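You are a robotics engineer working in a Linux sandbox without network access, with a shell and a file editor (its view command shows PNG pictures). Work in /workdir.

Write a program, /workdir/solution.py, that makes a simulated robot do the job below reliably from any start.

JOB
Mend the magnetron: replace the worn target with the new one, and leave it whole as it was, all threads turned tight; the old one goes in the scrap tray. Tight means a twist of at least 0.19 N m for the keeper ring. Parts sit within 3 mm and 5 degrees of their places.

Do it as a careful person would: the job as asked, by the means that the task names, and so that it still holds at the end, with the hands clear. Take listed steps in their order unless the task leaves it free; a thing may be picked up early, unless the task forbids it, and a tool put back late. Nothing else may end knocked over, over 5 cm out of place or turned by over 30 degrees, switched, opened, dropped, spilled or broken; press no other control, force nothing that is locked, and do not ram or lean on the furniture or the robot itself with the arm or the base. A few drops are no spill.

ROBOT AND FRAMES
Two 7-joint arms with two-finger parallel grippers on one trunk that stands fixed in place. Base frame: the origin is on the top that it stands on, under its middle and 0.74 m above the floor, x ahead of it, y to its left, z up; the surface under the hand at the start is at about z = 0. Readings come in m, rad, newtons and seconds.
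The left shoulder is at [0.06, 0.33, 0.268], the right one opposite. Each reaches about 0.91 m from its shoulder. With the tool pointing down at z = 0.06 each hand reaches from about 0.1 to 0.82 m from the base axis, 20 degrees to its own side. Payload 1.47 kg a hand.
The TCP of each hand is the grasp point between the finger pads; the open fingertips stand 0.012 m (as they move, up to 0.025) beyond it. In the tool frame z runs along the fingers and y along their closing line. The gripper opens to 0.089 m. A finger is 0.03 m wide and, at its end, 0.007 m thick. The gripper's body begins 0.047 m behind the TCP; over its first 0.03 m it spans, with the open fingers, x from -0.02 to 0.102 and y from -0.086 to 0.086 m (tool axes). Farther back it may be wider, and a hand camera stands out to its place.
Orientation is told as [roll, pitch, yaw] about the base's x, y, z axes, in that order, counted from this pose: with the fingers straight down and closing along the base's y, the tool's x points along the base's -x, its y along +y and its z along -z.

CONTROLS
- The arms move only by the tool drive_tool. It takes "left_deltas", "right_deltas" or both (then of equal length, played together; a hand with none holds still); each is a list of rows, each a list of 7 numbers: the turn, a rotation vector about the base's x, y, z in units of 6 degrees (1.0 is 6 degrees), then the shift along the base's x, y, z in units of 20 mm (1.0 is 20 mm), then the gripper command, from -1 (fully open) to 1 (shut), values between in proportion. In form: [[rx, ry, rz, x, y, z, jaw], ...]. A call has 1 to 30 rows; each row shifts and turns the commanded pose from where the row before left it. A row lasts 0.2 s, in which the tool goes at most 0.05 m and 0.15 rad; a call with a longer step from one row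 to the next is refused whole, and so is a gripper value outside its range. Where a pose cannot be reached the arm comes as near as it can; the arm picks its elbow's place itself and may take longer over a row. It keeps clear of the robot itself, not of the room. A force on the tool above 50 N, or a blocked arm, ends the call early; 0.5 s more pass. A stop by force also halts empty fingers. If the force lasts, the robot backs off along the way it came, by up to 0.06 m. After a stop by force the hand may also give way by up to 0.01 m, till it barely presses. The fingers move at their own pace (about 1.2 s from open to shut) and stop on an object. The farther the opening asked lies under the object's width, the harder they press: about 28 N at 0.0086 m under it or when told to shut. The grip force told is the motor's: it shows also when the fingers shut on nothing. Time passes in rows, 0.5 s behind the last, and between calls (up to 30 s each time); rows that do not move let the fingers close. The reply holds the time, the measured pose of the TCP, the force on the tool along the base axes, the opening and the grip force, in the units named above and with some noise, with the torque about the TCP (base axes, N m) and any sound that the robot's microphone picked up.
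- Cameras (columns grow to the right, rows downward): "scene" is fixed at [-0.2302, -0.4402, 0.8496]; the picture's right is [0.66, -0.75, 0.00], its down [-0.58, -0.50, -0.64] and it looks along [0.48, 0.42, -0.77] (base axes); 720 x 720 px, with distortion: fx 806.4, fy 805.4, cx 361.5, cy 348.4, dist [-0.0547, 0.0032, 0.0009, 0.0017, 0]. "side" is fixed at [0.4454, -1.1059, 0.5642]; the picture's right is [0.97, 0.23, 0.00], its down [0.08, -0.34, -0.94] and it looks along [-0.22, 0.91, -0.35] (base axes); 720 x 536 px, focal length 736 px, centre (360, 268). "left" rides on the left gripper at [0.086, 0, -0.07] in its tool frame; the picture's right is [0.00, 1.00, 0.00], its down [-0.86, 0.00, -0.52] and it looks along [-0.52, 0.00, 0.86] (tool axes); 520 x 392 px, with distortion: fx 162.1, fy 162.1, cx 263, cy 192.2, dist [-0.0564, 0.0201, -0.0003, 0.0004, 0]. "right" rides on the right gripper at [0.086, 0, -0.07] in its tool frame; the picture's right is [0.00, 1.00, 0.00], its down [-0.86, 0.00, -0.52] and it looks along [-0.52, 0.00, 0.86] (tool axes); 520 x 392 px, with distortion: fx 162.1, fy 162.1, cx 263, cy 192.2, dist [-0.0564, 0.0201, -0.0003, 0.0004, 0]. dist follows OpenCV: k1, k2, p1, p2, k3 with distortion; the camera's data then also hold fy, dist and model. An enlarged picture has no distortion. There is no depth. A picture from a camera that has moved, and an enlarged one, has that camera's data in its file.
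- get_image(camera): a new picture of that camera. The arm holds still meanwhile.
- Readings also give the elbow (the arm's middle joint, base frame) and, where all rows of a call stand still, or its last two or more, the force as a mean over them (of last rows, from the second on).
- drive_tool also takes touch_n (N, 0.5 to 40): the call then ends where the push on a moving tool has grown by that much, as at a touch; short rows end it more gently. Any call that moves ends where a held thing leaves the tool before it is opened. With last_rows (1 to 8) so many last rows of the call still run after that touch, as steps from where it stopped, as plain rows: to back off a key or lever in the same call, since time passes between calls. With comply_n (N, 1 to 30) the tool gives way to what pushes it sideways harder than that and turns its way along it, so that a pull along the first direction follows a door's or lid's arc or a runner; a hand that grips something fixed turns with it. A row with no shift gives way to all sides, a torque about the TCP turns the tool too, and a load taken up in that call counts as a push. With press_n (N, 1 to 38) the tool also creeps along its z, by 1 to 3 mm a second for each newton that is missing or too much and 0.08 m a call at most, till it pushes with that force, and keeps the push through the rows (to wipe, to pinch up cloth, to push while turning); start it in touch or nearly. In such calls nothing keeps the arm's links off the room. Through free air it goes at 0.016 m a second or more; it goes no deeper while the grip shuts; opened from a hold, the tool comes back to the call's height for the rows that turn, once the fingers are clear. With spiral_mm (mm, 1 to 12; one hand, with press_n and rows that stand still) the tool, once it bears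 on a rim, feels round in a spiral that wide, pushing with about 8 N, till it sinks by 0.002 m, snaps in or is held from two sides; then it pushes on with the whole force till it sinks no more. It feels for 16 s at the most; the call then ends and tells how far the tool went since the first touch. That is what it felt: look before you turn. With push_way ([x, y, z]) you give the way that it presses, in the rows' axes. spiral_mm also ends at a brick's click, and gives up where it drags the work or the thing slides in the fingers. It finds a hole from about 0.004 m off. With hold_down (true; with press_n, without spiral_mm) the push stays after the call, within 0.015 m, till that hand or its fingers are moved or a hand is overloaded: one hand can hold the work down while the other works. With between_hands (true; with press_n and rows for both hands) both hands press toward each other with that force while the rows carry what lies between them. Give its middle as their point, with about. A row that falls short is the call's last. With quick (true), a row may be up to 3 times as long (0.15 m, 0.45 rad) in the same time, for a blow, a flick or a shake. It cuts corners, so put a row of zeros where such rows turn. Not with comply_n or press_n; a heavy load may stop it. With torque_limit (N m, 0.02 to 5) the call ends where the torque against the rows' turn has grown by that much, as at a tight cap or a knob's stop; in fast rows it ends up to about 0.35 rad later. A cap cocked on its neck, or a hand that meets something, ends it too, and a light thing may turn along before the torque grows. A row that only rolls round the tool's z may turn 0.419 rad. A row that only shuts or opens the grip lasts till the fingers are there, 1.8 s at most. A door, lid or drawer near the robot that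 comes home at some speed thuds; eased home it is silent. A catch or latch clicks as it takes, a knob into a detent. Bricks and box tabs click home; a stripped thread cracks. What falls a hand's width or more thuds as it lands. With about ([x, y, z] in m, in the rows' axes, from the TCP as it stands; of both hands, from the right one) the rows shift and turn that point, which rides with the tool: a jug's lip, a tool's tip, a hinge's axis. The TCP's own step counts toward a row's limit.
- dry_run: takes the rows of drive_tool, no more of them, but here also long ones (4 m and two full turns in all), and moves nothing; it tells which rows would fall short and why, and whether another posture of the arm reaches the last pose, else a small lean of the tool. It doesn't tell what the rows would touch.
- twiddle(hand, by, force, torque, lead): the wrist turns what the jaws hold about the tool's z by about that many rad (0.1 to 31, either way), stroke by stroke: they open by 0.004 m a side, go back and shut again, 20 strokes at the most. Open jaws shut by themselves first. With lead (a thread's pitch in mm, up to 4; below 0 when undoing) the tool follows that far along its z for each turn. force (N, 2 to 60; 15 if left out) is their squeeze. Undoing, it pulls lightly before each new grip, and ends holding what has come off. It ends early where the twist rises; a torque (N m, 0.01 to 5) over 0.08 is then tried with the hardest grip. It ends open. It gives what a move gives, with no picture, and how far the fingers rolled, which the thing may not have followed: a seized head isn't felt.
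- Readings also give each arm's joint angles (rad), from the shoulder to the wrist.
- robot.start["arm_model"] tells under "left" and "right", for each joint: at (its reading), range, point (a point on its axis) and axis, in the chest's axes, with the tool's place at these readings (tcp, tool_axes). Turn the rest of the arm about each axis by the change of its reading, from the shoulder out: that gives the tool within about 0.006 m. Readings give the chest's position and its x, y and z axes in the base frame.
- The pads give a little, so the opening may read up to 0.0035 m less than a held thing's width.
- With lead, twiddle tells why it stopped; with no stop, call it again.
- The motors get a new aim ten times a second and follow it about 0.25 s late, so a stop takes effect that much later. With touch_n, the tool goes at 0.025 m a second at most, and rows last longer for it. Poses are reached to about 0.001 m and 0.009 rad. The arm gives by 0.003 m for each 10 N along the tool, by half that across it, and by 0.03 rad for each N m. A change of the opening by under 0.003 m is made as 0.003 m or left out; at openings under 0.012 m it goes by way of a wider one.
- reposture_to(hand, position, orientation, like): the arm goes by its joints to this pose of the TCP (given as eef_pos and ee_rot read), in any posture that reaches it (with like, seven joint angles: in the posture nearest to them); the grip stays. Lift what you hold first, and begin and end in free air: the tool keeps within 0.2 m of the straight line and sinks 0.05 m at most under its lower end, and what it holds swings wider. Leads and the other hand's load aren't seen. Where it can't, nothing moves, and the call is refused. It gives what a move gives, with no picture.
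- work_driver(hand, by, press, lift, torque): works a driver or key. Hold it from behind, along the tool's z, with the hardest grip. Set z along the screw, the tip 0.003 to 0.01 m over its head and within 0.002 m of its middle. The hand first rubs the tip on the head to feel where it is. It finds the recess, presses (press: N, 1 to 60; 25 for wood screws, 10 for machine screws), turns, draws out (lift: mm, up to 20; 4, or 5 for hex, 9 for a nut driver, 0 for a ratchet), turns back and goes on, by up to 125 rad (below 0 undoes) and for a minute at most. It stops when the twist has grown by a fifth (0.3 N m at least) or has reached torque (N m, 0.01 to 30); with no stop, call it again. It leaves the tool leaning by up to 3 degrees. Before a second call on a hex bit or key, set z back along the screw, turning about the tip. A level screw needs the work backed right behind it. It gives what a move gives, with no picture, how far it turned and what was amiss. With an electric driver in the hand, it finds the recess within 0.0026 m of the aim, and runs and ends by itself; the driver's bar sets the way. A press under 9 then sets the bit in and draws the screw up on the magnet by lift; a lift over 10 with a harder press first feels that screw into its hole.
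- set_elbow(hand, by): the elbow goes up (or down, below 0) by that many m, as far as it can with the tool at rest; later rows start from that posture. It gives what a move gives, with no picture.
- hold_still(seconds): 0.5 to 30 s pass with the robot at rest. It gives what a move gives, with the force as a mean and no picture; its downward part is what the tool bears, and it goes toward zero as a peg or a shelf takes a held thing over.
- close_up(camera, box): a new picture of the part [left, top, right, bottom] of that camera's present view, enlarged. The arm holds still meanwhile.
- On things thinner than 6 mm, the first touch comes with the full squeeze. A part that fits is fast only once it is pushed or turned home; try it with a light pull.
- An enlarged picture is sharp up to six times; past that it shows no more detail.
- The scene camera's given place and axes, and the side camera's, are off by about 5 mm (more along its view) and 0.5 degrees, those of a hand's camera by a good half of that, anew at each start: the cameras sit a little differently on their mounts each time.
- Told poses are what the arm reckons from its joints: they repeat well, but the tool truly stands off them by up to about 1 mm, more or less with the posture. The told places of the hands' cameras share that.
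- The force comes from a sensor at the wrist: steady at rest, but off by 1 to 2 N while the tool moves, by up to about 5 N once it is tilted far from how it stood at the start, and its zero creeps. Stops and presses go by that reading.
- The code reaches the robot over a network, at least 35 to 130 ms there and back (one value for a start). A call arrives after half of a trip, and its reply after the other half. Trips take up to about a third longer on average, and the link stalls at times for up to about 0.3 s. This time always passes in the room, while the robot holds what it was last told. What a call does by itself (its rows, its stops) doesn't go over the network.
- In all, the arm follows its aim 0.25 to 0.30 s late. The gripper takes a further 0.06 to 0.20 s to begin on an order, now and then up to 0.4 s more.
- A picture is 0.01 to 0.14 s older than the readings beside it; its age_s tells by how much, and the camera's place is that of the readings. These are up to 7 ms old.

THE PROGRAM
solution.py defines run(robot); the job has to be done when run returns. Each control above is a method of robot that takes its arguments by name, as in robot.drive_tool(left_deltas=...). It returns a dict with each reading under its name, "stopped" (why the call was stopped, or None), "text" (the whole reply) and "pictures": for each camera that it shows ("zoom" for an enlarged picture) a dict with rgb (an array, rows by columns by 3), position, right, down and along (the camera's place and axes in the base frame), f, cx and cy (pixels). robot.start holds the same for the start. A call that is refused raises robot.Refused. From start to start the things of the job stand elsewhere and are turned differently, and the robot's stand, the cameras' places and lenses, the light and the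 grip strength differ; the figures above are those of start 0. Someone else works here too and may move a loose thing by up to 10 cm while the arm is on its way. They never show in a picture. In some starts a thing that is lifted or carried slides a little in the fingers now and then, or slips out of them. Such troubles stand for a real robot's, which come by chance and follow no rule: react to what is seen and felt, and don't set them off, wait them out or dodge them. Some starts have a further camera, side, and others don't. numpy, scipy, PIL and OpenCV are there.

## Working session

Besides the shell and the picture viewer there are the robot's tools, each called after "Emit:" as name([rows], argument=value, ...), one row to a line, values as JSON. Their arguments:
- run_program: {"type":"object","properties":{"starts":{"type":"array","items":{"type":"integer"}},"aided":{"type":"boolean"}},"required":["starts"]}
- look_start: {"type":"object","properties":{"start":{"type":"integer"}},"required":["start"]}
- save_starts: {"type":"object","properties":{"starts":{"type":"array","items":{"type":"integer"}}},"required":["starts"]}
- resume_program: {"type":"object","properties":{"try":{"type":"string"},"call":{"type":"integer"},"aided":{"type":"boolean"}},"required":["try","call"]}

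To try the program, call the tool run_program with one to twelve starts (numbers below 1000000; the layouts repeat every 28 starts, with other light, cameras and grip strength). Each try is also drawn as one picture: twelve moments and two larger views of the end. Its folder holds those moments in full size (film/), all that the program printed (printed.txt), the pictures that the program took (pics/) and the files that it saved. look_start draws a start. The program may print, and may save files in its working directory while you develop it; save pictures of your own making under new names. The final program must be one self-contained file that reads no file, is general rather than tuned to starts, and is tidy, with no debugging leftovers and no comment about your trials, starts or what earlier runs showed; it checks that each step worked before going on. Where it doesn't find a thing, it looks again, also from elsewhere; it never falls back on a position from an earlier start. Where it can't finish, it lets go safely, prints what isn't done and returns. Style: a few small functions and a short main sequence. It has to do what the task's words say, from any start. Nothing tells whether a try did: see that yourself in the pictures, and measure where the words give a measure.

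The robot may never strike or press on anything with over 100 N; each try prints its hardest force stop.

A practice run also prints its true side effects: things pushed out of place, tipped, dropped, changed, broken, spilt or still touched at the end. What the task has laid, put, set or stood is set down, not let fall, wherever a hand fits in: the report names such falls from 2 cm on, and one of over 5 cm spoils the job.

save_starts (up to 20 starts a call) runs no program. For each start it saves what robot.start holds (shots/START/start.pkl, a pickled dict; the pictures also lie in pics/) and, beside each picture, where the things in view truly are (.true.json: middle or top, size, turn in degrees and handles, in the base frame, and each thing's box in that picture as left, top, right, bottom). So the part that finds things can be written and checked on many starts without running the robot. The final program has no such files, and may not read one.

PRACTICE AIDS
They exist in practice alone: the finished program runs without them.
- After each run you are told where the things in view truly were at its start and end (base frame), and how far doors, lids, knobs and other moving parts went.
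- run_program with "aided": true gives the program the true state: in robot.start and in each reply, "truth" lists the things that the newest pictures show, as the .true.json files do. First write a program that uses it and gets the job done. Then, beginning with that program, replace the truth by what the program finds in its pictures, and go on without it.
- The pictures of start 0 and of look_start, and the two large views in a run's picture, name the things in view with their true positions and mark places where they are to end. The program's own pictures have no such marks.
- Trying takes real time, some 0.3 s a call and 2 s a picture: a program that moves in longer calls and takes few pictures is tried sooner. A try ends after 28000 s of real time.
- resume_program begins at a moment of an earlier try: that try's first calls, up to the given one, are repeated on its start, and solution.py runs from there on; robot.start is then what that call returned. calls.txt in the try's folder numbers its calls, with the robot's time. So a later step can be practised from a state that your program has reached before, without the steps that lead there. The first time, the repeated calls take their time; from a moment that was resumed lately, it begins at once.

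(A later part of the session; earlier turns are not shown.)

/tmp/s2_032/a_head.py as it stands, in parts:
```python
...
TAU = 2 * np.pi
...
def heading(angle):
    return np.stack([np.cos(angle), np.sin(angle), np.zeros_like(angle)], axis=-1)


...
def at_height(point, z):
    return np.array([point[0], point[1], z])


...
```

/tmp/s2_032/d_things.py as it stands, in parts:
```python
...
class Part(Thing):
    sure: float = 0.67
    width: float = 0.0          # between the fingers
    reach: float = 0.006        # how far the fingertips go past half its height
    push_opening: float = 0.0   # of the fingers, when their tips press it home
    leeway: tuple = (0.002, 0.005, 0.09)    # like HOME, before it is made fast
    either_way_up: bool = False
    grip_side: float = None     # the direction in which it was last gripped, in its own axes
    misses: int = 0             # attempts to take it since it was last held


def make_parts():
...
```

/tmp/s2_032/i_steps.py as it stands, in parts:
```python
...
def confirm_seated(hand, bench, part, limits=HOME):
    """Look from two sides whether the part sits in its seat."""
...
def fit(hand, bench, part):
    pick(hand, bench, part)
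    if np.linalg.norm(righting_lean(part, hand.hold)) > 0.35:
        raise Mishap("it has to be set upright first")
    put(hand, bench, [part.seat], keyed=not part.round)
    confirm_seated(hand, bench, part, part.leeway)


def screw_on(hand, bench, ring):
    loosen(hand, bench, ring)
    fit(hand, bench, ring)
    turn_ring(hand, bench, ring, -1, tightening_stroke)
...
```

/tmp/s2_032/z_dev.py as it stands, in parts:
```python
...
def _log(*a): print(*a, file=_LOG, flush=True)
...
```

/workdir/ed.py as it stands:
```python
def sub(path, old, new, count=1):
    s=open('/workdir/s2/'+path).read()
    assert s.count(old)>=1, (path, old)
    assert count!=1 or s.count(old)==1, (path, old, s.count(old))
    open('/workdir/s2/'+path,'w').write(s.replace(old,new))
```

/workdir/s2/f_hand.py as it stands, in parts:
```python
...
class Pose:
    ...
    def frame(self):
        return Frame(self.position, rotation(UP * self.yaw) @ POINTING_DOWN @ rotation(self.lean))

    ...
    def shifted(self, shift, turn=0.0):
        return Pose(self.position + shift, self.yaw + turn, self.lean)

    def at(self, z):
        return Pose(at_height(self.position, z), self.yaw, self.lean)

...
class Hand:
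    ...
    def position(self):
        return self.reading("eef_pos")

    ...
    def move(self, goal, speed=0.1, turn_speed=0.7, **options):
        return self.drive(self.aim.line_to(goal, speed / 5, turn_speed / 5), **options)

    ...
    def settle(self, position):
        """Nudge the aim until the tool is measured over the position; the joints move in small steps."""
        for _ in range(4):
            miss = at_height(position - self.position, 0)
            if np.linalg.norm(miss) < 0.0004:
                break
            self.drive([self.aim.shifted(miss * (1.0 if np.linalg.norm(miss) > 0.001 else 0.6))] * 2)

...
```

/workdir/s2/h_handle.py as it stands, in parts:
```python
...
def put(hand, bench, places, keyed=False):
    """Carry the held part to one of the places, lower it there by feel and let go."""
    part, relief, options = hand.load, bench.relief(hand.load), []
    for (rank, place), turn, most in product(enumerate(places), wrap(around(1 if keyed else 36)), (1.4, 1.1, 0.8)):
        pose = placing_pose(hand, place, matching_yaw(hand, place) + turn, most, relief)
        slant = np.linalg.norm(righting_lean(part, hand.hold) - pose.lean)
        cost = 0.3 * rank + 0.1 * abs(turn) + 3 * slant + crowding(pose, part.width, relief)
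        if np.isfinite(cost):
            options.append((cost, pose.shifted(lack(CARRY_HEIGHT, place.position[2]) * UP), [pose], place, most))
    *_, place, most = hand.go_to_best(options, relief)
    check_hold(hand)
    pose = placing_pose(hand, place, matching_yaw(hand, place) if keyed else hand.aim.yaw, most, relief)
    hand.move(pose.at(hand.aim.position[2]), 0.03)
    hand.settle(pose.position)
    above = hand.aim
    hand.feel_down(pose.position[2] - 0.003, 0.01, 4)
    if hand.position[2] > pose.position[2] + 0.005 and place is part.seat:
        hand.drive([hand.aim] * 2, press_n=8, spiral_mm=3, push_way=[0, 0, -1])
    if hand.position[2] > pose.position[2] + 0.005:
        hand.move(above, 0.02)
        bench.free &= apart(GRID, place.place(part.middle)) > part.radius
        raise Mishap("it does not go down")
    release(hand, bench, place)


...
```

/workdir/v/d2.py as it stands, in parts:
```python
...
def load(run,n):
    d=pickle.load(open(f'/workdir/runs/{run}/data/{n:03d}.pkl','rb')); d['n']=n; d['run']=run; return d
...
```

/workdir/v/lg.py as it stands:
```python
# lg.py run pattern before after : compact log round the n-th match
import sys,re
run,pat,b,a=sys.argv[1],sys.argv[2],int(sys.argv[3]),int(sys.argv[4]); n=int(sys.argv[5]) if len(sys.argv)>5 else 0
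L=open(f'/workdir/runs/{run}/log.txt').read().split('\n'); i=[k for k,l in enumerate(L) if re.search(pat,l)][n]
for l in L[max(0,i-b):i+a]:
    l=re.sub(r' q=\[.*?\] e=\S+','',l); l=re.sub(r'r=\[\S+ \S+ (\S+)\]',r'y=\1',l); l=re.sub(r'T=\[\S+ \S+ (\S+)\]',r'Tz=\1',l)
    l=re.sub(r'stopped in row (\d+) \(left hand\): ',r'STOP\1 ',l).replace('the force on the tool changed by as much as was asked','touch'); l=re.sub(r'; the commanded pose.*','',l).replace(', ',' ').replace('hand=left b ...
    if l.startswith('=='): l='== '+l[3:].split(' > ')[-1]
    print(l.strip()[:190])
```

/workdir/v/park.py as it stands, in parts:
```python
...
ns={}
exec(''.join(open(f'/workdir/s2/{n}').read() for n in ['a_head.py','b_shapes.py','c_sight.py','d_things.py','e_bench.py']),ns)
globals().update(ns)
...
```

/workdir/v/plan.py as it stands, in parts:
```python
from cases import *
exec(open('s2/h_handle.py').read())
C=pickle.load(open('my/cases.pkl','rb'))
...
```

```bash
cd /workdir && python v/lg.py 032_start249 'measure new target: \[257.8 130.0 74.9' 14 22; echo ......; python v/lg.py 032_start249 'measure new target: \[257.8 129.7 74.6' 3 120 | grep -v '^==' | cut -c1-150 | head -80; grep -n 'calibrat' runs/032_start249/log.txt | cut -c1-200; cat runs/032_start249/printed.txt | tail -20
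```

```text
measure new target: [256.9 126.5 63.9] tilt 4.2 turn -0.1 s=0.69 d=(-0.9 -1.3 2.7) | true [0.259 0.128 0.064] z[0.06 0.068] yaw -88.0 tilt 2
== close_on
#387 648.6 drive 1 p=[0.257 0.127 0.1153] y=1.213 F=[-0.2 0.8 0.4] Tz=0.0 w=0.0486 g=0.1
#388 650.8 drive 8 p=[0.2566 0.127 0.0852] y=1.215 F=[-0.1 0.6 0.3] Tz=0.0 w=0.0486 g=0.1 touch_n=4
#389 652.2 drive 2 p=[0.2562 0.1272 0.0854] y=1.215 F=[-0.6 1.0 0.8] Tz=0.0 w=0.0381 g=26.3
#390 653.7 drive 4 p=[0.2568 0.1271 0.0992] y=1.213 F=[-0.1 0.6 -0.4] Tz=0.0 w=0.0381 g=26.6
== check_hold
#391 pic 62
measure new target: [257.0 130.2 74.4] tilt 2.6 turn -0.3 s=0.84 d=(-0.6 3.9 -3.3) | true [0.259 0.129 0.078] z[0.074 0.082] yaw -88.0 tilt 2
== put
#393 655.3 drive 3 p=[0.2565 0.1265 0.1001] y=1.215 F=[-0.2 0.6 -0.3] Tz=-0.01 w=0.0381 g=26.6
chose cost 0.00 strain 0.02 of 93 at [0.2567 0.126  0.0871] yaw 1.22 lean [ 0.04 -0.03 -0.  ] 1.4
== check_hold
#394 pic 63
measure new target: [257.8 130.0 74.9] tilt 0.3 turn -0.2 s=0.89 d=(0.1 0.0 -0.4) | true [0.259 0.129 0.079] z[0.075 0.082] yaw -88.0 tilt 1
#395 656.3 drive 1 p=[0.2565 0.1264 0.1001] y=1.215 F=[-0.1 0.6 -0.2] Tz=0.0 w=0.0381 g=26.5
#396 657.3 drive 2 p=[0.2565 0.1264 0.1002] y=1.215 F=[-0.2 0.7 -0.3] Tz=-0.01 w=0.0381 g=26.2
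#397 658.3 drive 2 p=[0.2565 0.1264 0.1002] y=1.215 F=[-0.2 0.5 -0.1] Tz=0.0 w=0.0381 g=26.4
#398 659.3 drive 2 p=[0.2562 0.1256 0.1] y=1.215 F=[-0.1 0.8 -0.1] Tz=-0.01 w=0.0381 g=26.5
#399 660.3 drive 2 p=[0.2562 0.1256 0.1] y=1.215 F=[-0.2 0.6 -0.1] Tz=0.0 w=0.0381 g=26.1
#400 662.9 drive 9 p=[0.2569 0.1254 0.0864] y=1.215 F=[-0.4 0.8 0.7] Tz=0.0 w=0.0381 g=26.3 touch_n=4 STOP9 touch
== release [257.8 129.6 60.0] tilt 0.0 turn -0.1
#401 664.3 drive 2 p=[0.2569 0.1254 0.0864] y=1.215 F=[-0.2 0.7 0.3] Tz=-0.01 w=0.0486 g=0.0
#402 665.8 drive 4 p=[0.257 0.1257 0.1159] y=1.215 F=[0.0 0.7 0.0] Tz=-0.01 w=0.0486 g=0.0
== confirm_seated
#404 668.3 drive 6 p=[0.2578 0.1292 0.1334] y=1.644 F=[-0.1 0.6 0.1] Tz=0.0 w=0.089 g=0.0
chose cost 0.00 strain 0.01 of 143 at [0.2578 0.1296 0.1334] yaw 1.65 lean [0. 0. 0.]
#405 pic 64
#407 671.5 drive 12 p=[0.2577 0.1298 0.1479] y=3.044 F=[-0.1 0.8 0.1] Tz=0.0 w=0.089 g=0.0
#408 672.6 set_e  p=[0.2578 0.1301 0.1478] y=3.042 F=[-0.1 0.7 0.1] Tz=0.0 w=0.089 g=0.0
chose cost 0.09 strain 0.01 of 143 at [0.2578 0.1296 0.1334] yaw 3.05 lean [0. 0. 0.]
#409 pic 65
measure new target: [257.8 128.1 61.0] tilt 0.0 turn -0.1 s=0.68 d=(-0.0 -1.5 -2.0) | true [0.26 0.128 0.064] z[0.06 0.068] yaw -87.0 tilt 2
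!! confirm_seated Mishap it does not sit in its place
!! fit Mishap it does not sit in its place
== empty_hand
......
chose cost 0.00 strain 0.02 of 90 at [0.2582 0.1251 0.0869] yaw 1.57 lean [ 0.03 -0.03  0.  ] 1.4
#485 pic 83
measure new target: [257.8 129.7 74.6] tilt 0.3 turn -0.7 s=0.82 d=(0.1 -0.2 0.0) | true [0.259 0.129 0.078] z[0.075 0.081] yaw -90.0 tilt 0
#486 764.7 drive 1 p=[0.258 0.1256 0.1004] y=1.558 F=[-0.2 1.0 -0.1] Tz=-0.01 w=0.0381 g=27.5
#487 767.2 drive 9 p=[0.2577 0.1254 0.0865] y=1.558 F=[-0.4 1.1 -0.1] Tz=-0.01 w=0.0381 g=26.5 touch_n=4 STOP9 touch
#488 768.6 drive 2 p=[0.2577 0.1254 0.0865] y=1.558 F=[-0.3 1.1 0.2] Tz=-0.01 w=0.0486 g=0.1
#489 770.0 drive 4 p=[0.2573 0.126 0.117] y=1.557 F=[-0.1 0.8 0.3] Tz=-0.01 w=0.0486 g=0.0
#491 771.9 drive 3 p=[0.2576 0.1302 0.1336] y=1.639 F=[-0.2 0.9 0.1] Tz=0.0 w=0.089 g=0.1
chose cost 0.00 strain 0.01 of 143 at [0.2578 0.1296 0.1334] yaw 1.65 lean [0. 0. 0.]
#492 pic 84
#494 775.1 drive 12 p=[0.2575 0.1293 0.148] y=3.042 F=[-0.2 1.1 0.0] Tz=0.0 w=0.089 g=0.0
chose cost 0.09 strain 0.01 of 143 at [0.2578 0.1296 0.1334] yaw 3.05 lean [0. 0. 0.]
#495 pic 85
measure new target: [257.9 128.4 61.1] tilt 0.0 turn -0.1 s=0.63 d=(0.1 -1.2 -1.9) | true [0.259 0.129 0.064] z[0.06 0.068] yaw -90.0 tilt 2
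#497 779.7 drive 12 p=[0.265 -0.0244 0.0586] y=2.253 F=[-0.1 1.1 0.2] Tz=0.0 w=0.0614 g=0.0
chose cost 0.01 strain 0.00 of 1543 at [ 0.2649 -0.0246  0.0229] yaw 2.26 lean [0. 0. 0.] [3.84 0.   0.  ]
#498 pic 86
measure keeper ring: [265.0 -24.4 -1.1] tilt 0.2 turn -0.5 s=0.88 d=(0.1 0.1 0.1) | true [0.266 -0.026 0.008] z[0.0 0.015] yaw -62.0 tilt 0
#499 780.7 drive 1 p=[0.265 -0.0241 0.059] y=2.253 F=[0.0 1.1 0.3] Tz=0.0 w=0.0614 g=0.0
#500 783.1 drive 9 p=[0.2649 -0.0242 0.0229] y=2.253 F=[-0.3 0.9 0.0] Tz=0.0 w=0.0614 g=0.0 touch_n=4
#501 785.2 drive 2 p=[0.2645 -0.0243 0.0228] y=2.253 F=[-0.2 0.9 0.2] Tz=0.0 w=0.0499 g=28.2
#502 787.6 drive 9 p=[0.2643 -0.024 0.0571] y=2.253 F=[-0.1 0.9 -0.7] Tz=0.0 w=0.0499 g=28.0
#503 pic 87
measure keeper ring: [264.5 -24.9 33.3] tilt 0.2 turn -0.5 s=0.84 d=(-0.3 -0.7 0.0) | true [0.265 -0.026 0.042] z[0.034 0.049] yaw -62.0 tilt 0
#505 790.8 drive 11 p=[0.2575 0.131 0.1037] y=2.253 F=[-0.2 1.1 -0.8] Tz=0.0 w=0.0499 g=26.9
chose cost 0.10 strain 0.00 of 78 at [0.2577 0.1305 0.0785] yaw 2.26 lean [ 0.  0. -0.] 1.4
#506 pic 88
measure keeper ring: [257.3 130.3 79.9] tilt 0.2 turn -0.5 s=0.81 d=(-0.4 0.1 -0.0) | true [0.259 0.13 0.088] z[0.08 0.096] yaw -62.0 tilt 0
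#507 791.9 drive 1 p=[0.2574 0.1309 0.1038] y=2.253 F=[-0.3 1.0 -0.4] Tz=0.01 w=0.0499 g=27.9
#508 792.8 drive 2 p=[0.2587 0.1305 0.1037] y=2.253 F=[-0.2 0.9 -0.4] Tz=0.0 w=0.0499 g=27.4
#509 793.8 drive 2 p=[0.2586 0.1306 0.1037] y=2.253 F=[-0.1 1.0 -0.4] Tz=0.0 w=0.0499 g=27.8
#510 794.8 drive 2 p=[0.2586 0.1306 0.1037] y=2.253 F=[-0.2 0.8 -0.6] Tz=0.0 w=0.0499 g=27.6
#511 795.8 drive 2 p=[0.2568 0.1301 0.1041] y=2.253 F=[-0.1 1.1 -0.7] Tz=0.0 w=0.0499 g=27.5
#512 799.1 drive 15 p=[0.2578 0.1301 0.0832] y=2.253 F=[0.2 1.6 -0.3] Tz=0.0 w=0.0499 g=27.4 touch_n=4 STOP13 touch
#513 800.5 drive 2 p=[0.2578 0.1301 0.0832] y=2.253 F=[-0.2 1.0 0.2] Tz=0.0 w=0.0614 g=0.1
#514 802.1 drive 5 p=[0.2573 0.1301 0.1157] y=2.253 F=[-0.2 0.9 0.2] Tz=0.0 w=0.0614 g=0.1
#516 804.8 drive 7 p=[0.2576 0.1297 0.1325] y=1.644 F=[0.1 0.9 -0.1] Tz=0.0 w=0.089 g=0.1
chose cost 0.00 strain 0.01 of 143 at [0.2578 0.1296 0.1323] yaw 1.65 lean [0. 0. 0.]
#517 pic 89
#519 808.1 drive 12 p=[0.2578 0.1297 0.1484] y=3.047 F=[0.1 1.0 0.1] Tz=0.0 w=0.089 g=0.0
chose cost 0.09 strain 0.01 of 143 at [0.2578 0.1296 0.1323] yaw 3.05 lean [0. 0. 0.]
#520 pic 90
measure keeper ring: [258.2 129.6 57.7] tilt 0.0 turn -0.1 s=0.77 d=(0.3 -0.0 -2.0) | true [0.26 0.13 0.065] z[0.058 0.073] yaw -60.0 tilt 0
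#522 810.8 drive 6 p=[0.2579 0.1301 0.1183] y=2.505 F=[-0.1 1.0 0.3] Tz=-0.01 w=0.0614 g=0.0
chose cost -1.84 strain 0.00 of 17 at [0.2582 0.1296 0.0818] yaw 2.51 lean [0. 0. 0.] -1.92
#523 811.6 drive 1 p=[0.2579 0.1301 0.1187] y=2.505 F=[0.0 0.9 0.1] Tz=0.0 w=0.0614 g=0.0
#524 812.6 drive 2 p=[0.2579 0.13 0.1188] y=2.505 F=[0.0 1.0 0.0] Tz=0.0 w=0.0614 g=0.1
#525 813.6 drive 2 p=[0.2576 0.1289 0.1186] y=2.505 F=[-0.1 1.1 0.1] Tz=0.0 w=0.0614 g=0.1
#526 814.6 drive 2 p=[0.259 0.1297 0.1187] y=2.505 F=[-0.1 1.1 0.2] Tz=0.0 w=0.0614 g=0.0
#527 815.6 drive 2 p=[0.2579 0.1299 0.1186] y=2.505 F=[-0.1 1.0 0.1] Tz=0.0 w=0.0614 g=0.2
#528 818.2 drive 10 p=[0.2581 0.13 0.0817] y=2.507 F=[-0.1 1.0 0.3] Tz=0.0 w=0.0614 g=0.1 touch_n=4
#529 819.8 drive 2 p=[0.2586 0.1305 0.0823] y=2.508 F=[1.5 3.9 1.3] Tz=-0.02 w=0.0512 g=28.2
#530 820.5 drive 1 p=[0.2586 0.1305 0.0823] y=2.508 F=[0.5 5.0 3.7] Tz=-0.02 w=0.0512 g=26.9
#531 821.6 hold_  p=[0.2586 0.1305 0.0823] y=2.508 F=[0.5 4.9 3.9] Tz=-0.02 w=0.0512 g=27.5 seconds=0.5
#532 824.6 drive 12 p=[0.2595 0.1308 0.0816] y=0.592 F=[4.0 7.3 3.5] Tz=0.04 w=0.0512 g=27.4 torque_limit=0.2
#533 826.4 drive 2 p=[0.2595 0.1309 0.0815] y=0.592 F=[0.0 1.0 0.2] Tz=0.0 w=0.0614 g=0.0
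#534 827.2 drive 1 p=[0.2581 0.1299 0.0817] y=0.583 F=[0.1 1.2 0.1] Tz=-0.01 w=0.0614 g=0.1
#535 828.8 drive 5 p=[0.258 0.1302 0.0813] y=2.506 F=[-0.2 0.9 0.1] Tz=0.0 w=0.0614 g=0.0
#536 830.4 drive 2 p=[0.2584 0.1304 0.0817] y=2.506 F=[1.7 4.5 0.8] Tz=-0.02 w=0.0512 g=27.2
#537 831.2 drive 1 p=[0.2584 0.1304 0.0817] y=2.506 F=[0.7 5.6 3.5] Tz=-0.03 w=0.0512 g=27.1
#538 832.2 hold_  p=[0.2585 0.1304 0.0817] y=2.506 F=[0.9 5.5 3.8] Tz=0.01 w=0.0512 g=27.2 seconds=0.5
#539 835.2 drive 12 p=[0.2596 0.1307 0.0812] y=0.593 F=[5.5 6.4 0.5] Tz=0.03 w=0.0512 g=26.9 torque_limit=0.2
#540 837.0 drive 2 p=[0.2596 0.1307 0.0812] y=0.593 F=[0.0 1.1 0.3] Tz=0.0 w=0.0624 g=0.0
#541 837.8 drive 1 p=[0.258 0.1297 0.0813] y=0.585 F=[0.1 1.2 0.1] Tz=0.0 w=0.0624 g=0.0
#542 839.6 drive 5 p=[0.2586 0.13 0.0811] y=2.505 F=[0.1 0.9 0.1] Tz=0.0 w=0.0624 g=0.0
#543 841.8 drive 2 p=[0.2587 0.1302 0.0815] y=2.506 F=[1.5 4.1 1.0] Tz=-0.02 w=0.0509 g=27.3
#544 842.5 drive 1 p=[0.2587 0.1302 0.0815] y=2.506 F=[0.7 5.4 3.6] Tz=-0.03 w=0.0509 g=27.4
#545 843.6 hold_  p=[0.2587 0.1302 0.0815] y=2.506 F=[0.7 5.3 3.8] Tz=-0.03 w=0.0509 g=27.7 seconds=0.5
#546 846.6 drive 12 p=[0.2595 0.1306 0.0813] y=0.587 F=[3.6 4.9 2.4] Tz=0.04 w=0.0509 g=27.1 torque_limit=0.2
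#547 848.4 drive 2 p=[0.2595 0.1307 0.0813] y=0.585 F=[-0.1 0.8 0.1] Tz=-0.01 w=0.0624 g=0.0
#548 849.2 drive 1 p=[0.258 0.1299 0.081] y=0.585 F=[0.0 0.8 0.1] Tz=0.0 w=0.0624 g=0.1
#549 850.8 drive 5 p=[0.2579 0.1296 0.0809] y=2.505 F=[-0.2 1.2 0.2] Tz=0.0 w=0.0624 g=0.0
#550 852.4 drive 2 p=[0.2585 0.1302 0.0812] y=2.506 F=[1.6 4.3 1.2] Tz=-0.03 w=0.0509 g=27.4
#551 853.2 drive 1 p=[0.2585 0.1302 0.0812] y=2.506 F=[0.5 5.2 3.8] Tz=-0.03 w=0.0509 g=27.3
#552 854.2 hold_  p=[0.2585 0.1302 0.0812] y=2.506 F=[0.4 5.1 3.8] Tz=-0.03 w=0.0509 g=27.8 seconds=0.5
#553 857.2 drive 12 p=[0.2594 0.1304 0.0809] y=0.586 F=[2.8 4.7 2.9] Tz=0.04 w=0.0509 g=26.4 torque_limit=0.2
#554 859.0 drive 2 p=[0.2593 0.1304 0.0809] y=0.586 F=[0.0 1.0 0.3] Tz=-0.01 w=0.0621 g=0.0
#555 859.8 drive 1 p=[0.2577 0.1298 0.0805] y=0.586 F=[-0.1 0.8 0.1] Tz=0.0 w=0.0621 g=0.1
#556 861.4 drive 5 p=[0.2582 0.1296 0.0806] y=2.505 F=[-0.2 1.0 0.4] Tz=0.0 w=0.0621 g=0.1
#557 863.3 drive 2 p=[0.2588 0.1303 0.081] y=2.505 F=[1.5 4.3 1.0] Tz=-0.02 w=0.0506 g=27.4
24:== survey > find magnetron > calibrate [260.0 135.0 0.0] tilt 0.0 turn 0.0
37:calibration [ 0.9  0.5 -2.4  3.3 -2.  -2.6 -0.2 -1.4  0.  -1.9] 0.72
38:calibration [  1.    0.2  -2.9   2.1  -3.5  -3.3   0.3  -1.1   0.  -29.8] 0.3
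39:calibration [ 0.9  0.3 -2.6  2.5 -1.7 -2.5 -0.2 -1.3  0.  -2.4] 0.63
40:calibration [   0.7    0.3   -2.8    2.6   -2.1   -4.     0.3   -1.1    0.  -153.4] 0.31
41:-> calibrate [257.8 129.6 0.0] tilt 0.0 turn -0.1 s=0.72 mount [ 0.9  0.5 -2.4  3.3 -2.  -2.6]
injected drop: ground shield
ground shield: it slipped out of the fingers
injected drop: new target
new target: it slipped out of the fingers
new target: it does not sit in its place
new target: it does not sit in its place
new target: it does not sit in its place
new target: it does not sit in its place
new target: it does not sit in its place
new target: it does not sit in its place
injected drop: ground shield
ground shield: it slipped out of the fingers
ground shield: it has to be set upright first
The magnetron is mended.
```

```bash
cd /workdir && ls runs/032_start249 | head -20; cat runs/0{25,26,27,28,29,30,31,32}_*/printed.txt | grep -v injected | sort | uniq -c | sort -rn | head -40; grep -l 'does not sit' runs/0{2,3}*/printed.txt | xargs grep -c 'does not sit'; tail -5 runs/032_start249/calls.txt
```

```text
bench.pkl
calls.txt
data
film
film.png
log.txt
pics
printed.txt
solution.py
     42 The magnetron is mended.
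     23 keeper ring: it slipped out of the fingers
     20 shutter: the fingers did not get round it
     14 shutter: it has to be set upright first
     14 shutter back
     12 shutter: the hand cannot get there
     12 shutter: it slipped out of the fingers
      9 ground shield: it slipped out of the fingers
      8 chimney: it slipped out of the fingers
      7 new target: it does not sit in its place
      4 keeper ring: it has to be set upright first
      3 worn target: it slipped out of the fingers
      3 new target: it slipped out of the fingers
      3 ground shield: it has to be set upright first
      2 worn target: the hand cannot get there
      2 tilt 2.83
      2 tilt 2.82
      2 FAILED the shutter was not found
      1 setup it slipped out of the fingers
      1 keeper ring: the fingers did not get round it
      1 chimney: it does not go down
      1 Stopped: the shutter went wrong too often. Not done: take off the shutter; take off the chimney; take off the ground shield; unscrew the keeper ring; scrap the worn target; fit the new target; screw on the keeper ring; press on the ground shield; fit the chimney; press on the shutter
      1 Stopped: the shutter was not found. Not done: take off the shutter; take off the chimney; take off the ground shield; unscrew the keeper ring; scrap the worn target; fit the new target; screw on the keeper ring; press on the ground shield; fit the chimney; press on the shutter
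      1 Stopped: the keeper ring went wrong too often. Not done: take off the keeper ring; scrap the worn target; fit the new target; screw on the keeper ring; press on the ground shield; fit the chimney; press on the shutter
      1 Stopped: the ground shield was not found. Not done: take off the ground shield; unscrew the keeper ring; scrap the worn target; fit the new target; screw on the keeper ring; press on the ground shield; fit the chimney; press on the shutter
      1 Stopped: the chimney was not found. Not done: take off the chimney; take off the ground shield; unscrew the keeper ring; scrap the worn target; fit the new target; screw on the keeper ring; press on the ground shield; fit the chimney; press on the shutter
      1 Stopped: the chimney was not found. Not done: take off the chimney; take off the ground shield; take off the keeper ring; scrap the worn target; fit the new target; screw on the keeper ring; press on the ground shield; fit the chimney; press on the shutter
runs/022_start25/printed.txt:1
runs/022_start26/printed.txt:1
runs/022_start7/printed.txt:1
runs/026_start124/printed.txt:1
runs/032_start249/printed.txt:6
797 1247.5 s close_up
798 1247.6 s dry_run
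799 1250.6 s drive_tool
800 1250.7 s close_up
801 1252.6 s drive_tool
```

```bash
cd /workdir && for d in runs/028_* runs/032_*; do echo -n "$d: "; awk '/== fit new target > confirm_seated/{f=1} f&&/^measure new target/{print; f=0}' $d/log.txt | sed -E 's/measure new target: \[[^]]*\] tilt ([0-9.]+) turn \S+ s=(\S+) d=(\([^)]*\)).*z(\[.*\]) yaw \S+ tilt (.*)/t\1 s\2 \3 z\4 T\5/' | tr '\n' ';' | cut -c1-120; echo; done | grep -v '^$'
```

```text
runs/028_start135: t0.8 s0.70 (-0.3 -0.5 -2.3) z[0.06, 0.066] T0;
runs/028_start188: t0.8 s0.72 (-0.8 0.1 -3.4) z[0.06, 0.066] T0;
runs/028_start190: 
runs/028_start192: t0.0 s0.63 (0.1 -0.0 -3.0) z[0.06, 0.066] T0;
runs/028_start193: t0.0 s0.57 (-0.1 0.0 -3.6) z[0.06, 0.066] T0;
runs/028_start194: t0.9 s0.74 (0.0 -0.0 -2.9) z[0.06, 0.066] T0;
runs/028_start195: t0.8 s0.80 (-0.4 -0.0 -2.3) z[0.06, 0.066] T0;
runs/028_start196: t1.2 s0.77 (-0.0 0.6 -2.9) z[0.06, 0.066] T0;
runs/028_start197: t0.0 s0.70 (-0.1 0.2 -2.9) z[0.06, 0.066] T0;
runs/028_start199: t0.0 s0.66 (-0.1 -0.0 -2.7) z[0.06, 0.066] T0;
runs/028_start201: t0.0 s0.61 (-0.2 -0.2 -2.8) z[0.06, 0.066] T0;
runs/028_start202: t0.0 s0.69 (-0.2 0.7 -3.0) z[0.06, 0.066] T0;
runs/032_start224: t0.0 s0.56 (0.1 -0.6 -1.5) z[0.06, 0.066] T0;
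runs/032_start226: t0.0 s0.63 (-0.2 0.2 -2.4) z[0.06, 0.066] T0;
runs/032_start228: 
runs/032_start230: t0.0 s0.65 (0.3 0.0 -2.9) z[0.06, 0.066] T0;
runs/032_start233: 
runs/032_start235: t1.1 s0.70 (-0.5 0.7 -3.2) z[0.06, 0.066] T0;
runs/032_start237: t0.6 s0.79 (-0.0 -0.5 -2.5) z[0.06, 0.066] T0;
runs/032_start240: t1.1 s0.80 (-0.8 0.6 -3.2) z[0.06, 0.066] T0;
runs/032_start242: t0.6 s0.70 (0.1 -0.1 -2.7) z[0.06, 0.066] T0;
runs/032_start244: t0.0 s0.72 (-0.4 0.3 -2.6) z[0.06, 0.066] T0;
runs/032_start246: t0.0 s0.71 (-0.3 0.1 -3.1) z[0.06, 0.066] T0;
runs/032_start249: t3.2 s0.79 (-1.4 -1.9 -1.9) z[0.06, 0.069] T3;t0.0 s0.60 (-0.0 -1.8 -1.8) z[0.06, 0.068] T2;t0.0 s0.68 (-0.0 -1.5 -2.0) 
```

```bash
cd /workdir && cat ed.py && python - <<'E'
from ed import sub
sub('d_things.py', """    misses: int = 0             # attempts to take it since it was last held
""", """    misses: int = 0             # attempts to take it since it was last held
    aim_off: np.ndarray = field(default_factory=lambda: np.zeros(3))    # makes up for having missed its seat
""")
sub('h_handle.py', """    hand.move(pose.at(hand.aim.position[2]), 0.03)
    hand.settle(pose.position)
    above""", """    pose = pose.shifted(part.aim_off * (place is part.seat))
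    hand.move(pose.at(hand.aim.position[2]), 0.03)
    hand.settle(pose.position)
    above""")
sub('i_steps.py', """    confirm_seated(hand, bench, part, part.leeway)
""", """    try:
        confirm_seated(hand, bench, part, part.leeway)
    finally:
        miss = at_height(part.frame.position - part.seat.position, 0)
        part.aim_off = np.clip(part.aim_off - 0.7 * miss, -0.002, 0.002)
""")
E
cat > exp_bias.py <<'E'


_placing = placing_pose
def placing_pose(hand, place, yaw, most, relief):
    pose = _placing(hand, place, yaw, most, relief)
    if place is hand.load.seat:
        if 'bias' not in _S: _S['bias'] = 0.0016 * heading(np.random.default_rng(int(hand.robot.start['pictures']['left']['rgb'][::7, ::7].sum())).random() * TAU); _log('!! BIAS', _S['bias'])
        pose = pose.shifted(_S['bias'])
    return pose
E
sh build2.sh dev exp_bias.py
```

```text
def sub(path, old, new, count=1):
    s=open('/workdir/s2/'+path).read()
    assert s.count(old)>=1, (path, old)
    assert count!=1 or s.count(old)==1, (path, old, s.count(old))
    open('/workdir/s2/'+path,'w').write(s.replace(old,new))
1535 solution.py
```

Emit:
run_program(starts=[249,251,254,257,260,263], aided=true)

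```text
start 249: the program ran to its end; ended at 862 s after 565 calls; force stops 0; side effects: none; picture: runs/033_start249/film.png
truly, at the start (base frame, m): new target middle [0.173, -0.001, 0.029], turned -100.0 degrees; chimney middle [0.26, 0.13, 0.087], turned -90.0 degrees; ground shield middle [0.26, 0.13, 0.057], turned -90.0 degrees; shutter middle [0.26, 0.105, 0.116], turned -90.0 degrees; head scrap top [0.265, 0.33, 0.004], turned -90.0 degrees; leaflet middle [0.5, -0.004, 0.133], turned -71.0 degrees; glove box middle [0.565, 0.55, 0.035], turned -86.0 degrees; scrap tray middle [0.265, 0.33, 0.013], turned -90.0 degrees; target stand middle [0.173, -0.001, 0.013], turned -100.0 degrees
truly, at the end (base frame, m): new target middle [0.26, 0.13, 0.063], turned -99.0 degrees; chimney middle [0.26, 0.13, 0.087], turned -83.0 degrees; ground shield middle [0.26, 0.13, 0.057], turned -88.0 degrees; shutter middle [0.26, 0.105, 0.116], turned -90.0 degrees; worn target middle [0.266, 0.328, 0.007], turned -91.0 degrees; head scrap top [0.265, 0.33, 0.004], turned -90.0 degrees; target stand middle [0.173, -0.001, 0.013], turned -100.0 degrees; leaflet middle [0.5, -0.004, 0.133], turned -71.0 degrees; scrap tray middle [0.265, 0.33, 0.013], turned -90.0 degrees
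new target: it does not sit in its place
chimney: it slipped out of the fingers
The magnetron is mended.

start 251: the program ran to its end; ended at 817 s after 513 calls; force stops 0; side effects: none; picture: runs/033_start251/film.png
truly, at the start (base frame, m): new target middle [0.096, -0.135, 0.029], turned -59.0 degrees; chimney middle [0.21, -0.07, 0.087], turned -90.0 degrees; ground shield middle [0.21, -0.07, 0.057], turned -90.0 degrees; shutter middle [0.21, -0.095, 0.116], turned -90.0 degrees; head scrap top [0.215, 0.13, 0.004], turned -90.0 degrees; leaflet middle [0.501, -0.057, 0.133], turned -91.0 degrees; wash bottle middle [0.517, -0.636, 0.115], turned 60.0 degrees
truly, at the end (base frame, m): new target middle [0.21, -0.07, 0.063], turned -58.0 degrees; chimney middle [0.211, -0.07, 0.087], turned -90.0 degrees; ground shield middle [0.21, -0.07, 0.057], turned -90.0 degrees; shutter middle [0.21, -0.095, 0.116], turned -90.0 degrees; worn target middle [0.217, 0.13, 0.007], turned -89.0 degrees; head scrap top [0.215, 0.13, 0.004], turned -90.0 degrees; target stand middle [0.096, -0.135, 0.013], turned -59.0 degrees; leaflet middle [0.501, -0.057, 0.133], turned -91.0 degrees; scrap tray middle [0.215, 0.13, 0.013], turned -90.0 degrees
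new target: it does not sit in its place
The magnetron is mended.

start 254: the program ran to its end; ended at 743 s after 502 calls; force stops 0; side effects: none; picture: runs/033_start254/film.png
truly, at the start (base frame, m): new target middle [0.07, -0.175, 0.029], turned -68.0 degrees; chimney middle [0.21, -0.02, 0.087], turned -90.0 degrees; ground shield middle [0.21, -0.02, 0.057], turned -90.0 degrees; shutter middle [0.21, -0.045, 0.116], turned -90.0 degrees; head scrap top [0.215, 0.18, 0.004], turned -90.0 degrees; leaflet middle [0.505, -0.057, 0.133], turned -103.0 degrees; scrap tray middle [0.215, 0.18, 0.013], turned -90.0 degrees; wash bottle middle [0.517, -0.586, 0.115], turned 60.0 degrees; target stand middle [0.07, -0.175, 0.013], turned -68.0 degrees
truly, at the end (base frame, m): new target middle [0.21, -0.02, 0.063], turned -67.0 degrees; chimney middle [0.21, -0.019, 0.087], turned -90.0 degrees; ground shield middle [0.21, -0.02, 0.057], turned -90.0 degrees; shutter middle [0.21, -0.045, 0.116], turned -89.0 degrees; worn target middle [0.216, 0.18, 0.007], turned -90.0 degrees; head scrap top [0.215, 0.18, 0.004], turned -90.0 degrees; target stand middle [0.07, -0.175, 0.013], turned -68.0 degrees; leaflet middle [0.505, -0.057, 0.133], turned -103.0 degrees; scrap tray middle [0.215, 0.18, 0.013], turned -90.0 degrees
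The magnetron is mended.

start 257: the program ran to its end; ended at 866 s after 524 calls; force stops 0; side effects: none; picture: runs/033_start257/film.png
truly, at the start (base frame, m): new target middle [0.322, 0.069, 0.029], turned -124.0 degrees; chimney middle [0.26, 0.23, 0.087], turned -90.0 degrees; ground shield middle [0.26, 0.23, 0.057], turned -90.0 degrees; shutter middle [0.26, 0.205, 0.116], turned -90.0 degrees; head scrap top [0.265, 0.43, 0.004], turned -90.0 degrees; target stand middle [0.322, 0.069, 0.013], turned -124.0 degrees; scrap tray middle [0.265, 0.43, 0.013], turned -90.0 degrees; leaflet middle [0.498, 0.254, 0.133], turned -84.0 degrees; glove box middle [0.565, 0.65, 0.035], turned -86.0 degrees
truly, at the end (base frame, m): new target middle [0.26, 0.23, 0.063], turned -123.0 degrees; chimney middle [0.259, 0.231, 0.087], turned -90.0 degrees; ground shield middle [0.26, 0.23, 0.057], turned -89.0 degrees; shutter middle [0.26, 0.205, 0.116], turned -90.0 degrees; worn target middle [0.266, 0.428, 0.007], turned -90.0 degrees; head scrap top [0.265, 0.43, 0.004], turned -90.0 degrees; target stand middle [0.322, 0.069, 0.013], turned -124.0 degrees; leaflet middle [0.498, 0.254, 0.133], turned -84.0 degrees; scrap tray middle [0.265, 0.43, 0.013], turned -90.0 degrees
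The magnetron is mended.

start 260: the program ran to its end; ended at 1378 s after 775 calls; force stops 0; side effects: none; picture: runs/033_start260/film.png
truly, at the start (base frame, m): new target middle [0.195, -0.143, 0.029], turned -52.0 degrees; chimney middle [0.21, -0.02, 0.087], turned -90.0 degrees; ground shield middle [0.21, -0.02, 0.057], turned -90.0 degrees; shutter middle [0.21, -0.045, 0.116], turned -90.0 degrees; head scrap top [0.215, 0.18, 0.004], turned -90.0 degrees; leaflet middle [0.506, 0.014, 0.133], turned -98.0 degrees; target stand middle [0.195, -0.143, 0.013], turned -52.0 degrees; scrap tray middle [0.215, 0.18, 0.013], turned -90.0 degrees; glove box middle [0.515, 0.4, 0.035], turned -86.0 degrees
truly, at the end (base frame, m): new target middle [0.21, -0.02, 0.063], turned -54.0 degrees; chimney middle [0.21, -0.02, 0.087], turned -84.0 degrees; keeper ring middle [0.21, -0.02, 0.062], turned -93.0 degrees; ground shield middle [0.21, -0.02, 0.057], turned -91.0 degrees; shutter middle [0.21, -0.045, 0.116], turned -90.0 degrees; worn target middle [0.217, 0.181, 0.007], turned -91.0 degrees; head scrap top [0.215, 0.18, 0.004], turned -90.0 degrees; target stand middle [0.194, -0.143, 0.013], turned -52.0 degrees; scrap tray middle [0.215, 0.18, 0.013], turned -90.0 degrees; leaflet middle [0.506, 0.014, 0.133], turned -98.0 degrees
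keeper ring: it slipped out of the fingers
keeper ring: it has to be set upright first
keeper ring: it has to be set upright first
The magnetron is mended.

start 263: the program ran to its end; ended at 721 s after 478 calls; force stops 0; side effects: none; picture: runs/033_start263/film.png
truly, at the start (base frame, m): new target middle [0.077, -0.121, 0.029], turned -111.0 degrees; chimney middle [0.21, -0.07, 0.087], turned -90.0 degrees; ground shield middle [0.21, -0.07, 0.057], turned -90.0 degrees; shutter middle [0.21, -0.095, 0.116], turned -90.0 degrees; head scrap top [0.215, 0.13, 0.004], turned -90.0 degrees; leaflet middle [0.445, -0.259, 0.133], turned -107.0 degrees; scrap tray middle [0.215, 0.13, 0.013], turned -90.0 degrees
truly, at the end (base frame, m): new target middle [0.21, -0.07, 0.063], turned -110.0 degrees; chimney middle [0.21, -0.07, 0.087], turned -90.0 degrees; ground shield middle [0.21, -0.07, 0.057], turned -88.0 degrees; shutter middle [0.21, -0.095, 0.116], turned -90.0 degrees; worn target middle [0.217, 0.131, 0.007], turned -90.0 degrees; head scrap top [0.215, 0.13, 0.004], turned -90.0 degrees; target stand middle [0.077, -0.121, 0.013], turned -111.0 degrees; leaflet middle [0.445, -0.259, 0.133], turned -107.0 degrees; scrap tray middle [0.215, 0.13, 0.013], turned -90.0 degrees
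The magnetron is mended.
```

```bash
cd /workdir && grep -c 'keeper ring' runs/03[23]_*/printed.txt | tr '\n' ' '; echo; cat runs/032_start224/printed.txt runs/032_start244/printed.txt; python - <<'E'
import pickle,glob
for run in ['033_start260','033_start263','032_start224','032_start244','032_start249']:
    fs=sorted(glob.glob(f'runs/{run}/data/*.pkl'))
    print(run)
    for f in fs[-14:]:
        d=pickle.load(open(f,'rb'))
        t=[t for t in d['truth'] or [] if t['name']=='keeper ring']
        print('  ',f[-7:-4],d['tag'][:50],[(x['centre'],x['foot_top_z'],x['yaw'],x['tilt']) for x in t])
E
```

```text
runs/032_start224/printed.txt:2 runs/032_start226/printed.txt:2 runs/032_start228/printed.txt:1 runs/032_start230/printed.txt:0 runs/032_start233/printed.txt:1 runs/032_start235/printed.txt:8 runs/032_start237/printed.txt:0 runs/032_start240/printed.txt:3 runs/032_start242/printed.txt:2 runs/032_start244/printed.txt:4 runs/032_start246/printed.txt:0 runs/032_start249/printed.txt:0 runs/033_start249/printed.txt:0 runs/033_start251/printed.txt:0 runs/033_start254/printed.txt:0 runs/033_start257/printed.txt:0 runs/033_start260/printed.txt:3 runs/033_start263/printed.txt:0 
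injected drop: shutter
shutter: it slipped out of the fingers
injected drop: chimney
chimney: it slipped out of the fingers
injected drop: ground shield
ground shield: it slipped out of the fingers
keeper ring: it slipped out of the fingers
worn target: the hand cannot get there
worn target: the hand cannot get there
keeper ring: it slipped out of the fingers
The magnetron is mended.
injected drop: shutter
shutter: it slipped out of the fingers
injected drop: keeper ring
keeper ring: it slipped out of the fingers
injected drop: keeper ring
keeper ring: it slipped out of the fingers
chimney: it slipped out of the fingers
The magnetron is mended.
033_start260
   123 press_on ground shield confirm_seated [([0.21, -0.02, 0.062], [0.055, 0.07], -93.0, 0)]
   124 press_on ground shield confirm_seated [([0.21, -0.02, 0.062], [0.055, 0.07], -93.0, 0)]
   125 fit chimney pick approach [([0.21, -0.02, 0.062], [0.055, 0.07], -93.0, 0)]
   126 fit chimney pick check_hold [([0.21, -0.02, 0.062], [0.055, 0.07], -93.0, 0)]
   127 fit chimney put check_hold [([0.21, -0.02, 0.062], [0.055, 0.07], -93.0, 0)]
   128 fit chimney confirm_seated [([0.21, -0.02, 0.062], [0.055, 0.07], -93.0, 0)]
   129 fit chimney confirm_seated [([0.21, -0.02, 0.062], [0.055, 0.07], -93.0, 0)]
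   130 press_on shutter fit pick approach [([0.21, -0.02, 0.062], [0.055, 0.07], -93.0, 0)]
   131 press_on shutter fit pick check_hold [([0.21, -0.02, 0.062], [0.055, 0.07], -93.0, 0)]
   132 press_on shutter fit put check_hold [([0.21, -0.02, 0.062], [0.055, 0.07], -93.0, 0)]
   133 press_on shutter fit confirm_seated [([0.21, -0.02, 0.062], [0.055, 0.07], -93.0, 0)]
   134 press_on shutter fit confirm_seated [([0.21, -0.02, 0.062], [0.055, 0.07], -93.0, 0)]
   135 press_on shutter confirm_seated [([0.21, -0.02, 0.062], [0.055, 0.07], -93.0, 0)]
   136 press_on shutter confirm_seated [([0.21, -0.02, 0.062], [0.055, 0.07], -93.0, 0)]
033_start263
   053 press_on ground shield confirm_seated [([0.21, -0.07, 0.062], [0.055, 0.07], -61.0, 0)]
   054 press_on ground shield confirm_seated [([0.21, -0.07, 0.062], [0.055, 0.07], -61.0, 0)]
   055 fit chimney pick approach []
   056 fit chimney pick check_hold []
   057 fit chimney put check_hold [([0.21, -0.07, 0.062], [0.055, 0.07], -61.0, 0)]
   058 fit chimney confirm_seated [([0.21, -0.07, 0.062], [0.055, 0.07], -61.0, 0)]
   059 fit chimney confirm_seated [([0.21, -0.07, 0.062], [0.055, 0.07], -61.0, 0)]
   060 press_on shutter fit pick approach []
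   061 press_on shutter fit pick check_hold []
   062 press_on shutter fit put check_hold [([0.21, -0.07, 0.062], [0.055, 0.07], -61.0, 0)]
   063 press_on shutter fit confirm_seated []
   064 press_on shutter fit confirm_seated []
   065 press_on shutter confirm_seated []
   066 press_on shutter confirm_seated []
032_start224
   189 fit chimney confirm_seated [([0.21, -0.02, 0.062], [0.055, 0.07], 47.0, 0)]
   190 press_on shutter fit pick approach [([0.21, -0.02, 0.062], [0.055, 0.07], 47.0, 0)]
   191 press_on shutter fit pick approach find shutter [([0.21, -0.02, 0.062], [0.055, 0.07], 47.0, 0)]
   192 press_on shutter fit pick approach find shutter [([0.21, -0.02, 0.062], [0.055, 0.07], 47.0, 0)]
   193 press_on shutter fit pick approach find shutter [([0.21, -0.02, 0.062], [0.055, 0.07], 47.0, 0)]
   194 press_on shutter fit pick approach find shutter ex [([0.21, -0.02, 0.062], [0.055, 0.07], 47.0, 0)]
   195 press_on shutter fit pick approach find shutter ex [([0.21, -0.02, 0.062], [0.055, 0.07], 47.0, 0)]
   196 press_on shutter fit pick approach [([0.21, -0.02, 0.062], [0.055, 0.07], 47.0, 0)]
   197 press_on shutter fit pick check_hold [([0.21, -0.02, 0.062], [0.055, 0.07], 47.0, 0)]
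   198 press_on shutter fit put check_hold [([0.21, -0.02, 0.062], [0.055, 0.07], 47.0, 0)]
   199 press_on shutter fit confirm_seated [([0.21, -0.02, 0.062], [0.055, 0.07], 47.0, 0)]
   200 press_on shutter fit confirm_seated [([0.21, -0.02, 0.062], [0.055, 0.07], 47.0, 0)]
   201 press_on shutter confirm_seated [([0.21, -0.02, 0.062], [0.055, 0.07], 47.0, 0)]
   202 press_on shutter confirm_seated [([0.21, -0.02, 0.062], [0.055, 0.07], 47.0, 0)]
032_start244
   106 fit chimney pick approach find chimney examine [([0.26, 0.23, 0.062], [0.055, 0.07], -111.0, 0)]
   107 fit chimney pick approach find chimney examine [([0.26, 0.23, 0.062], [0.055, 0.07], -111.0, 0)]
   108 fit chimney pick approach [([0.26, 0.23, 0.062], [0.055, 0.07], -111.0, 0)]
   109 fit chimney pick check_hold [([0.26, 0.23, 0.062], [0.055, 0.07], -111.0, 0)]
   110 fit chimney put check_hold [([0.26, 0.23, 0.062], [0.055, 0.07], -111.0, 0)]
   111 fit chimney confirm_seated [([0.26, 0.23, 0.062], [0.055, 0.07], -111.0, 0)]
   112 fit chimney confirm_seated [([0.26, 0.23, 0.062], [0.055, 0.07], -111.0, 0)]
   113 press_on shutter fit pick approach [([0.26, 0.23, 0.062], [0.055, 0.07], -111.0, 0)]
   114 press_on shutter fit pick check_hold [([0.26, 0.23, 0.062], [0.055, 0.07], -111.0, 0)]
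   115 press_on shutter fit put check_hold [([0.26, 0.23, 0.062], [0.055, 0.07], -111.0, 0)]
   116 press_on shutter fit confirm_seated [([0.26, 0.23, 0.062], [0.055, 0.07], -111.0, 0)]
   117 press_on shutter fit confirm_seated [([0.26, 0.23, 0.062], [0.055, 0.07], -111.0, 0)]
   118 press_on shutter confirm_seated [([0.26, 0.23, 0.062], [0.055, 0.07], -111.0, 0)]
   119 press_on shutter confirm_seated [([0.26, 0.23, 0.062], [0.055, 0.07], -111.0, 0)]
032_start249
   113 press_on ground shield confirm_seated [([0.26, 0.13, 0.062], [0.055, 0.07], -50.0, 0)]
   114 press_on ground shield confirm_seated [([0.26, 0.13, 0.062], [0.055, 0.07], -50.0, 0)]
   115 fit chimney pick approach []
   116 fit chimney pick check_hold []
   117 fit chimney put check_hold [([0.26, 0.13, 0.062], [0.055, 0.07], -50.0, 0)]
   118 fit chimney confirm_seated [([0.26, 0.13, 0.062], [0.055, 0.07], -50.0, 0)]
   119 fit chimney confirm_seated [([0.26, 0.13, 0.062], [0.055, 0.07], -50.0, 0)]
   120 press_on shutter fit pick approach []
   121 press_on shutter fit pick check_hold []
   122 press_on shutter fit put check_hold [([0.26, 0.13, 0.062], [0.055, 0.07], -50.0, 0)]
   123 press_on shutter fit confirm_seated []
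   124 press_on shutter fit confirm_seated []
   125 press_on shutter confirm_seated []
   126 press_on shutter confirm_seated []
```

View /workdir/runs/033_start260/film.png

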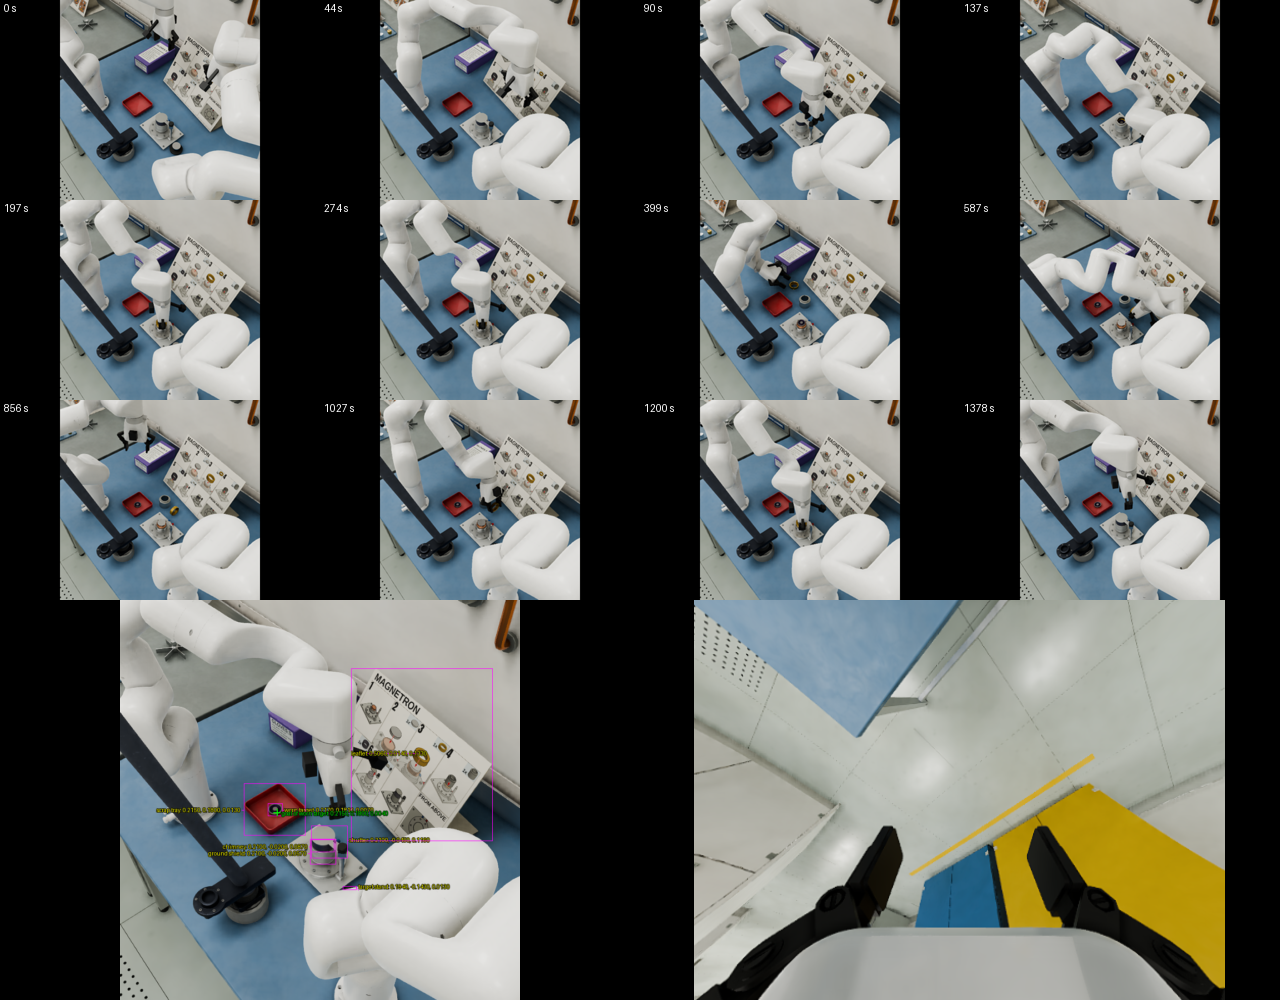

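```bash
cd /workdir && grep -lE 'Traceback' runs/0{2[5-9],3}*/log.txt; grep -hE 'REFUSED' runs/0{2[5-9],3}*/log.txt | cut -c1-140 | sed -E 's/[0-9.]+/N/g' | sort | uniq -c | sort -rn | head; grep -hE 'Warning|warn' runs/0{2[5-9],3}*/printed.txt | sort | uniq -c | head; grep -h '^cpu' runs/03[23]*/log.txt | tr '\n' ' '; awk '{ if (length($0) > 120) print FILENAME": "FNR": "length($0) }' s2/[a-i]_*.py; python -m pyflakes solution.py 2>&1 | head
```

```text
cpu 694.930617543 cpu 211.895596357 cpu 350.310222227 cpu 243.541096245 cpu 261.92917456 cpu 406.090178055 cpu 288.749656346 cpu 275.517000811 cpu 332.584363768 cpu 307.617641512 cpu 69.972779437 cpu 242.175619776 cpu 100.655322388 cpu 68.648397221 cpu 66.883175269 cpu 106.521154365 cpu 407.234705781 cpu 65.326695378 s2/c_sight.py: 70: 121
s2/e_bench.py: 141: 121
s2/e_bench.py: 152: 121
s2/g_find.py: 18: 123
python3.13: No module named pyflakes
```

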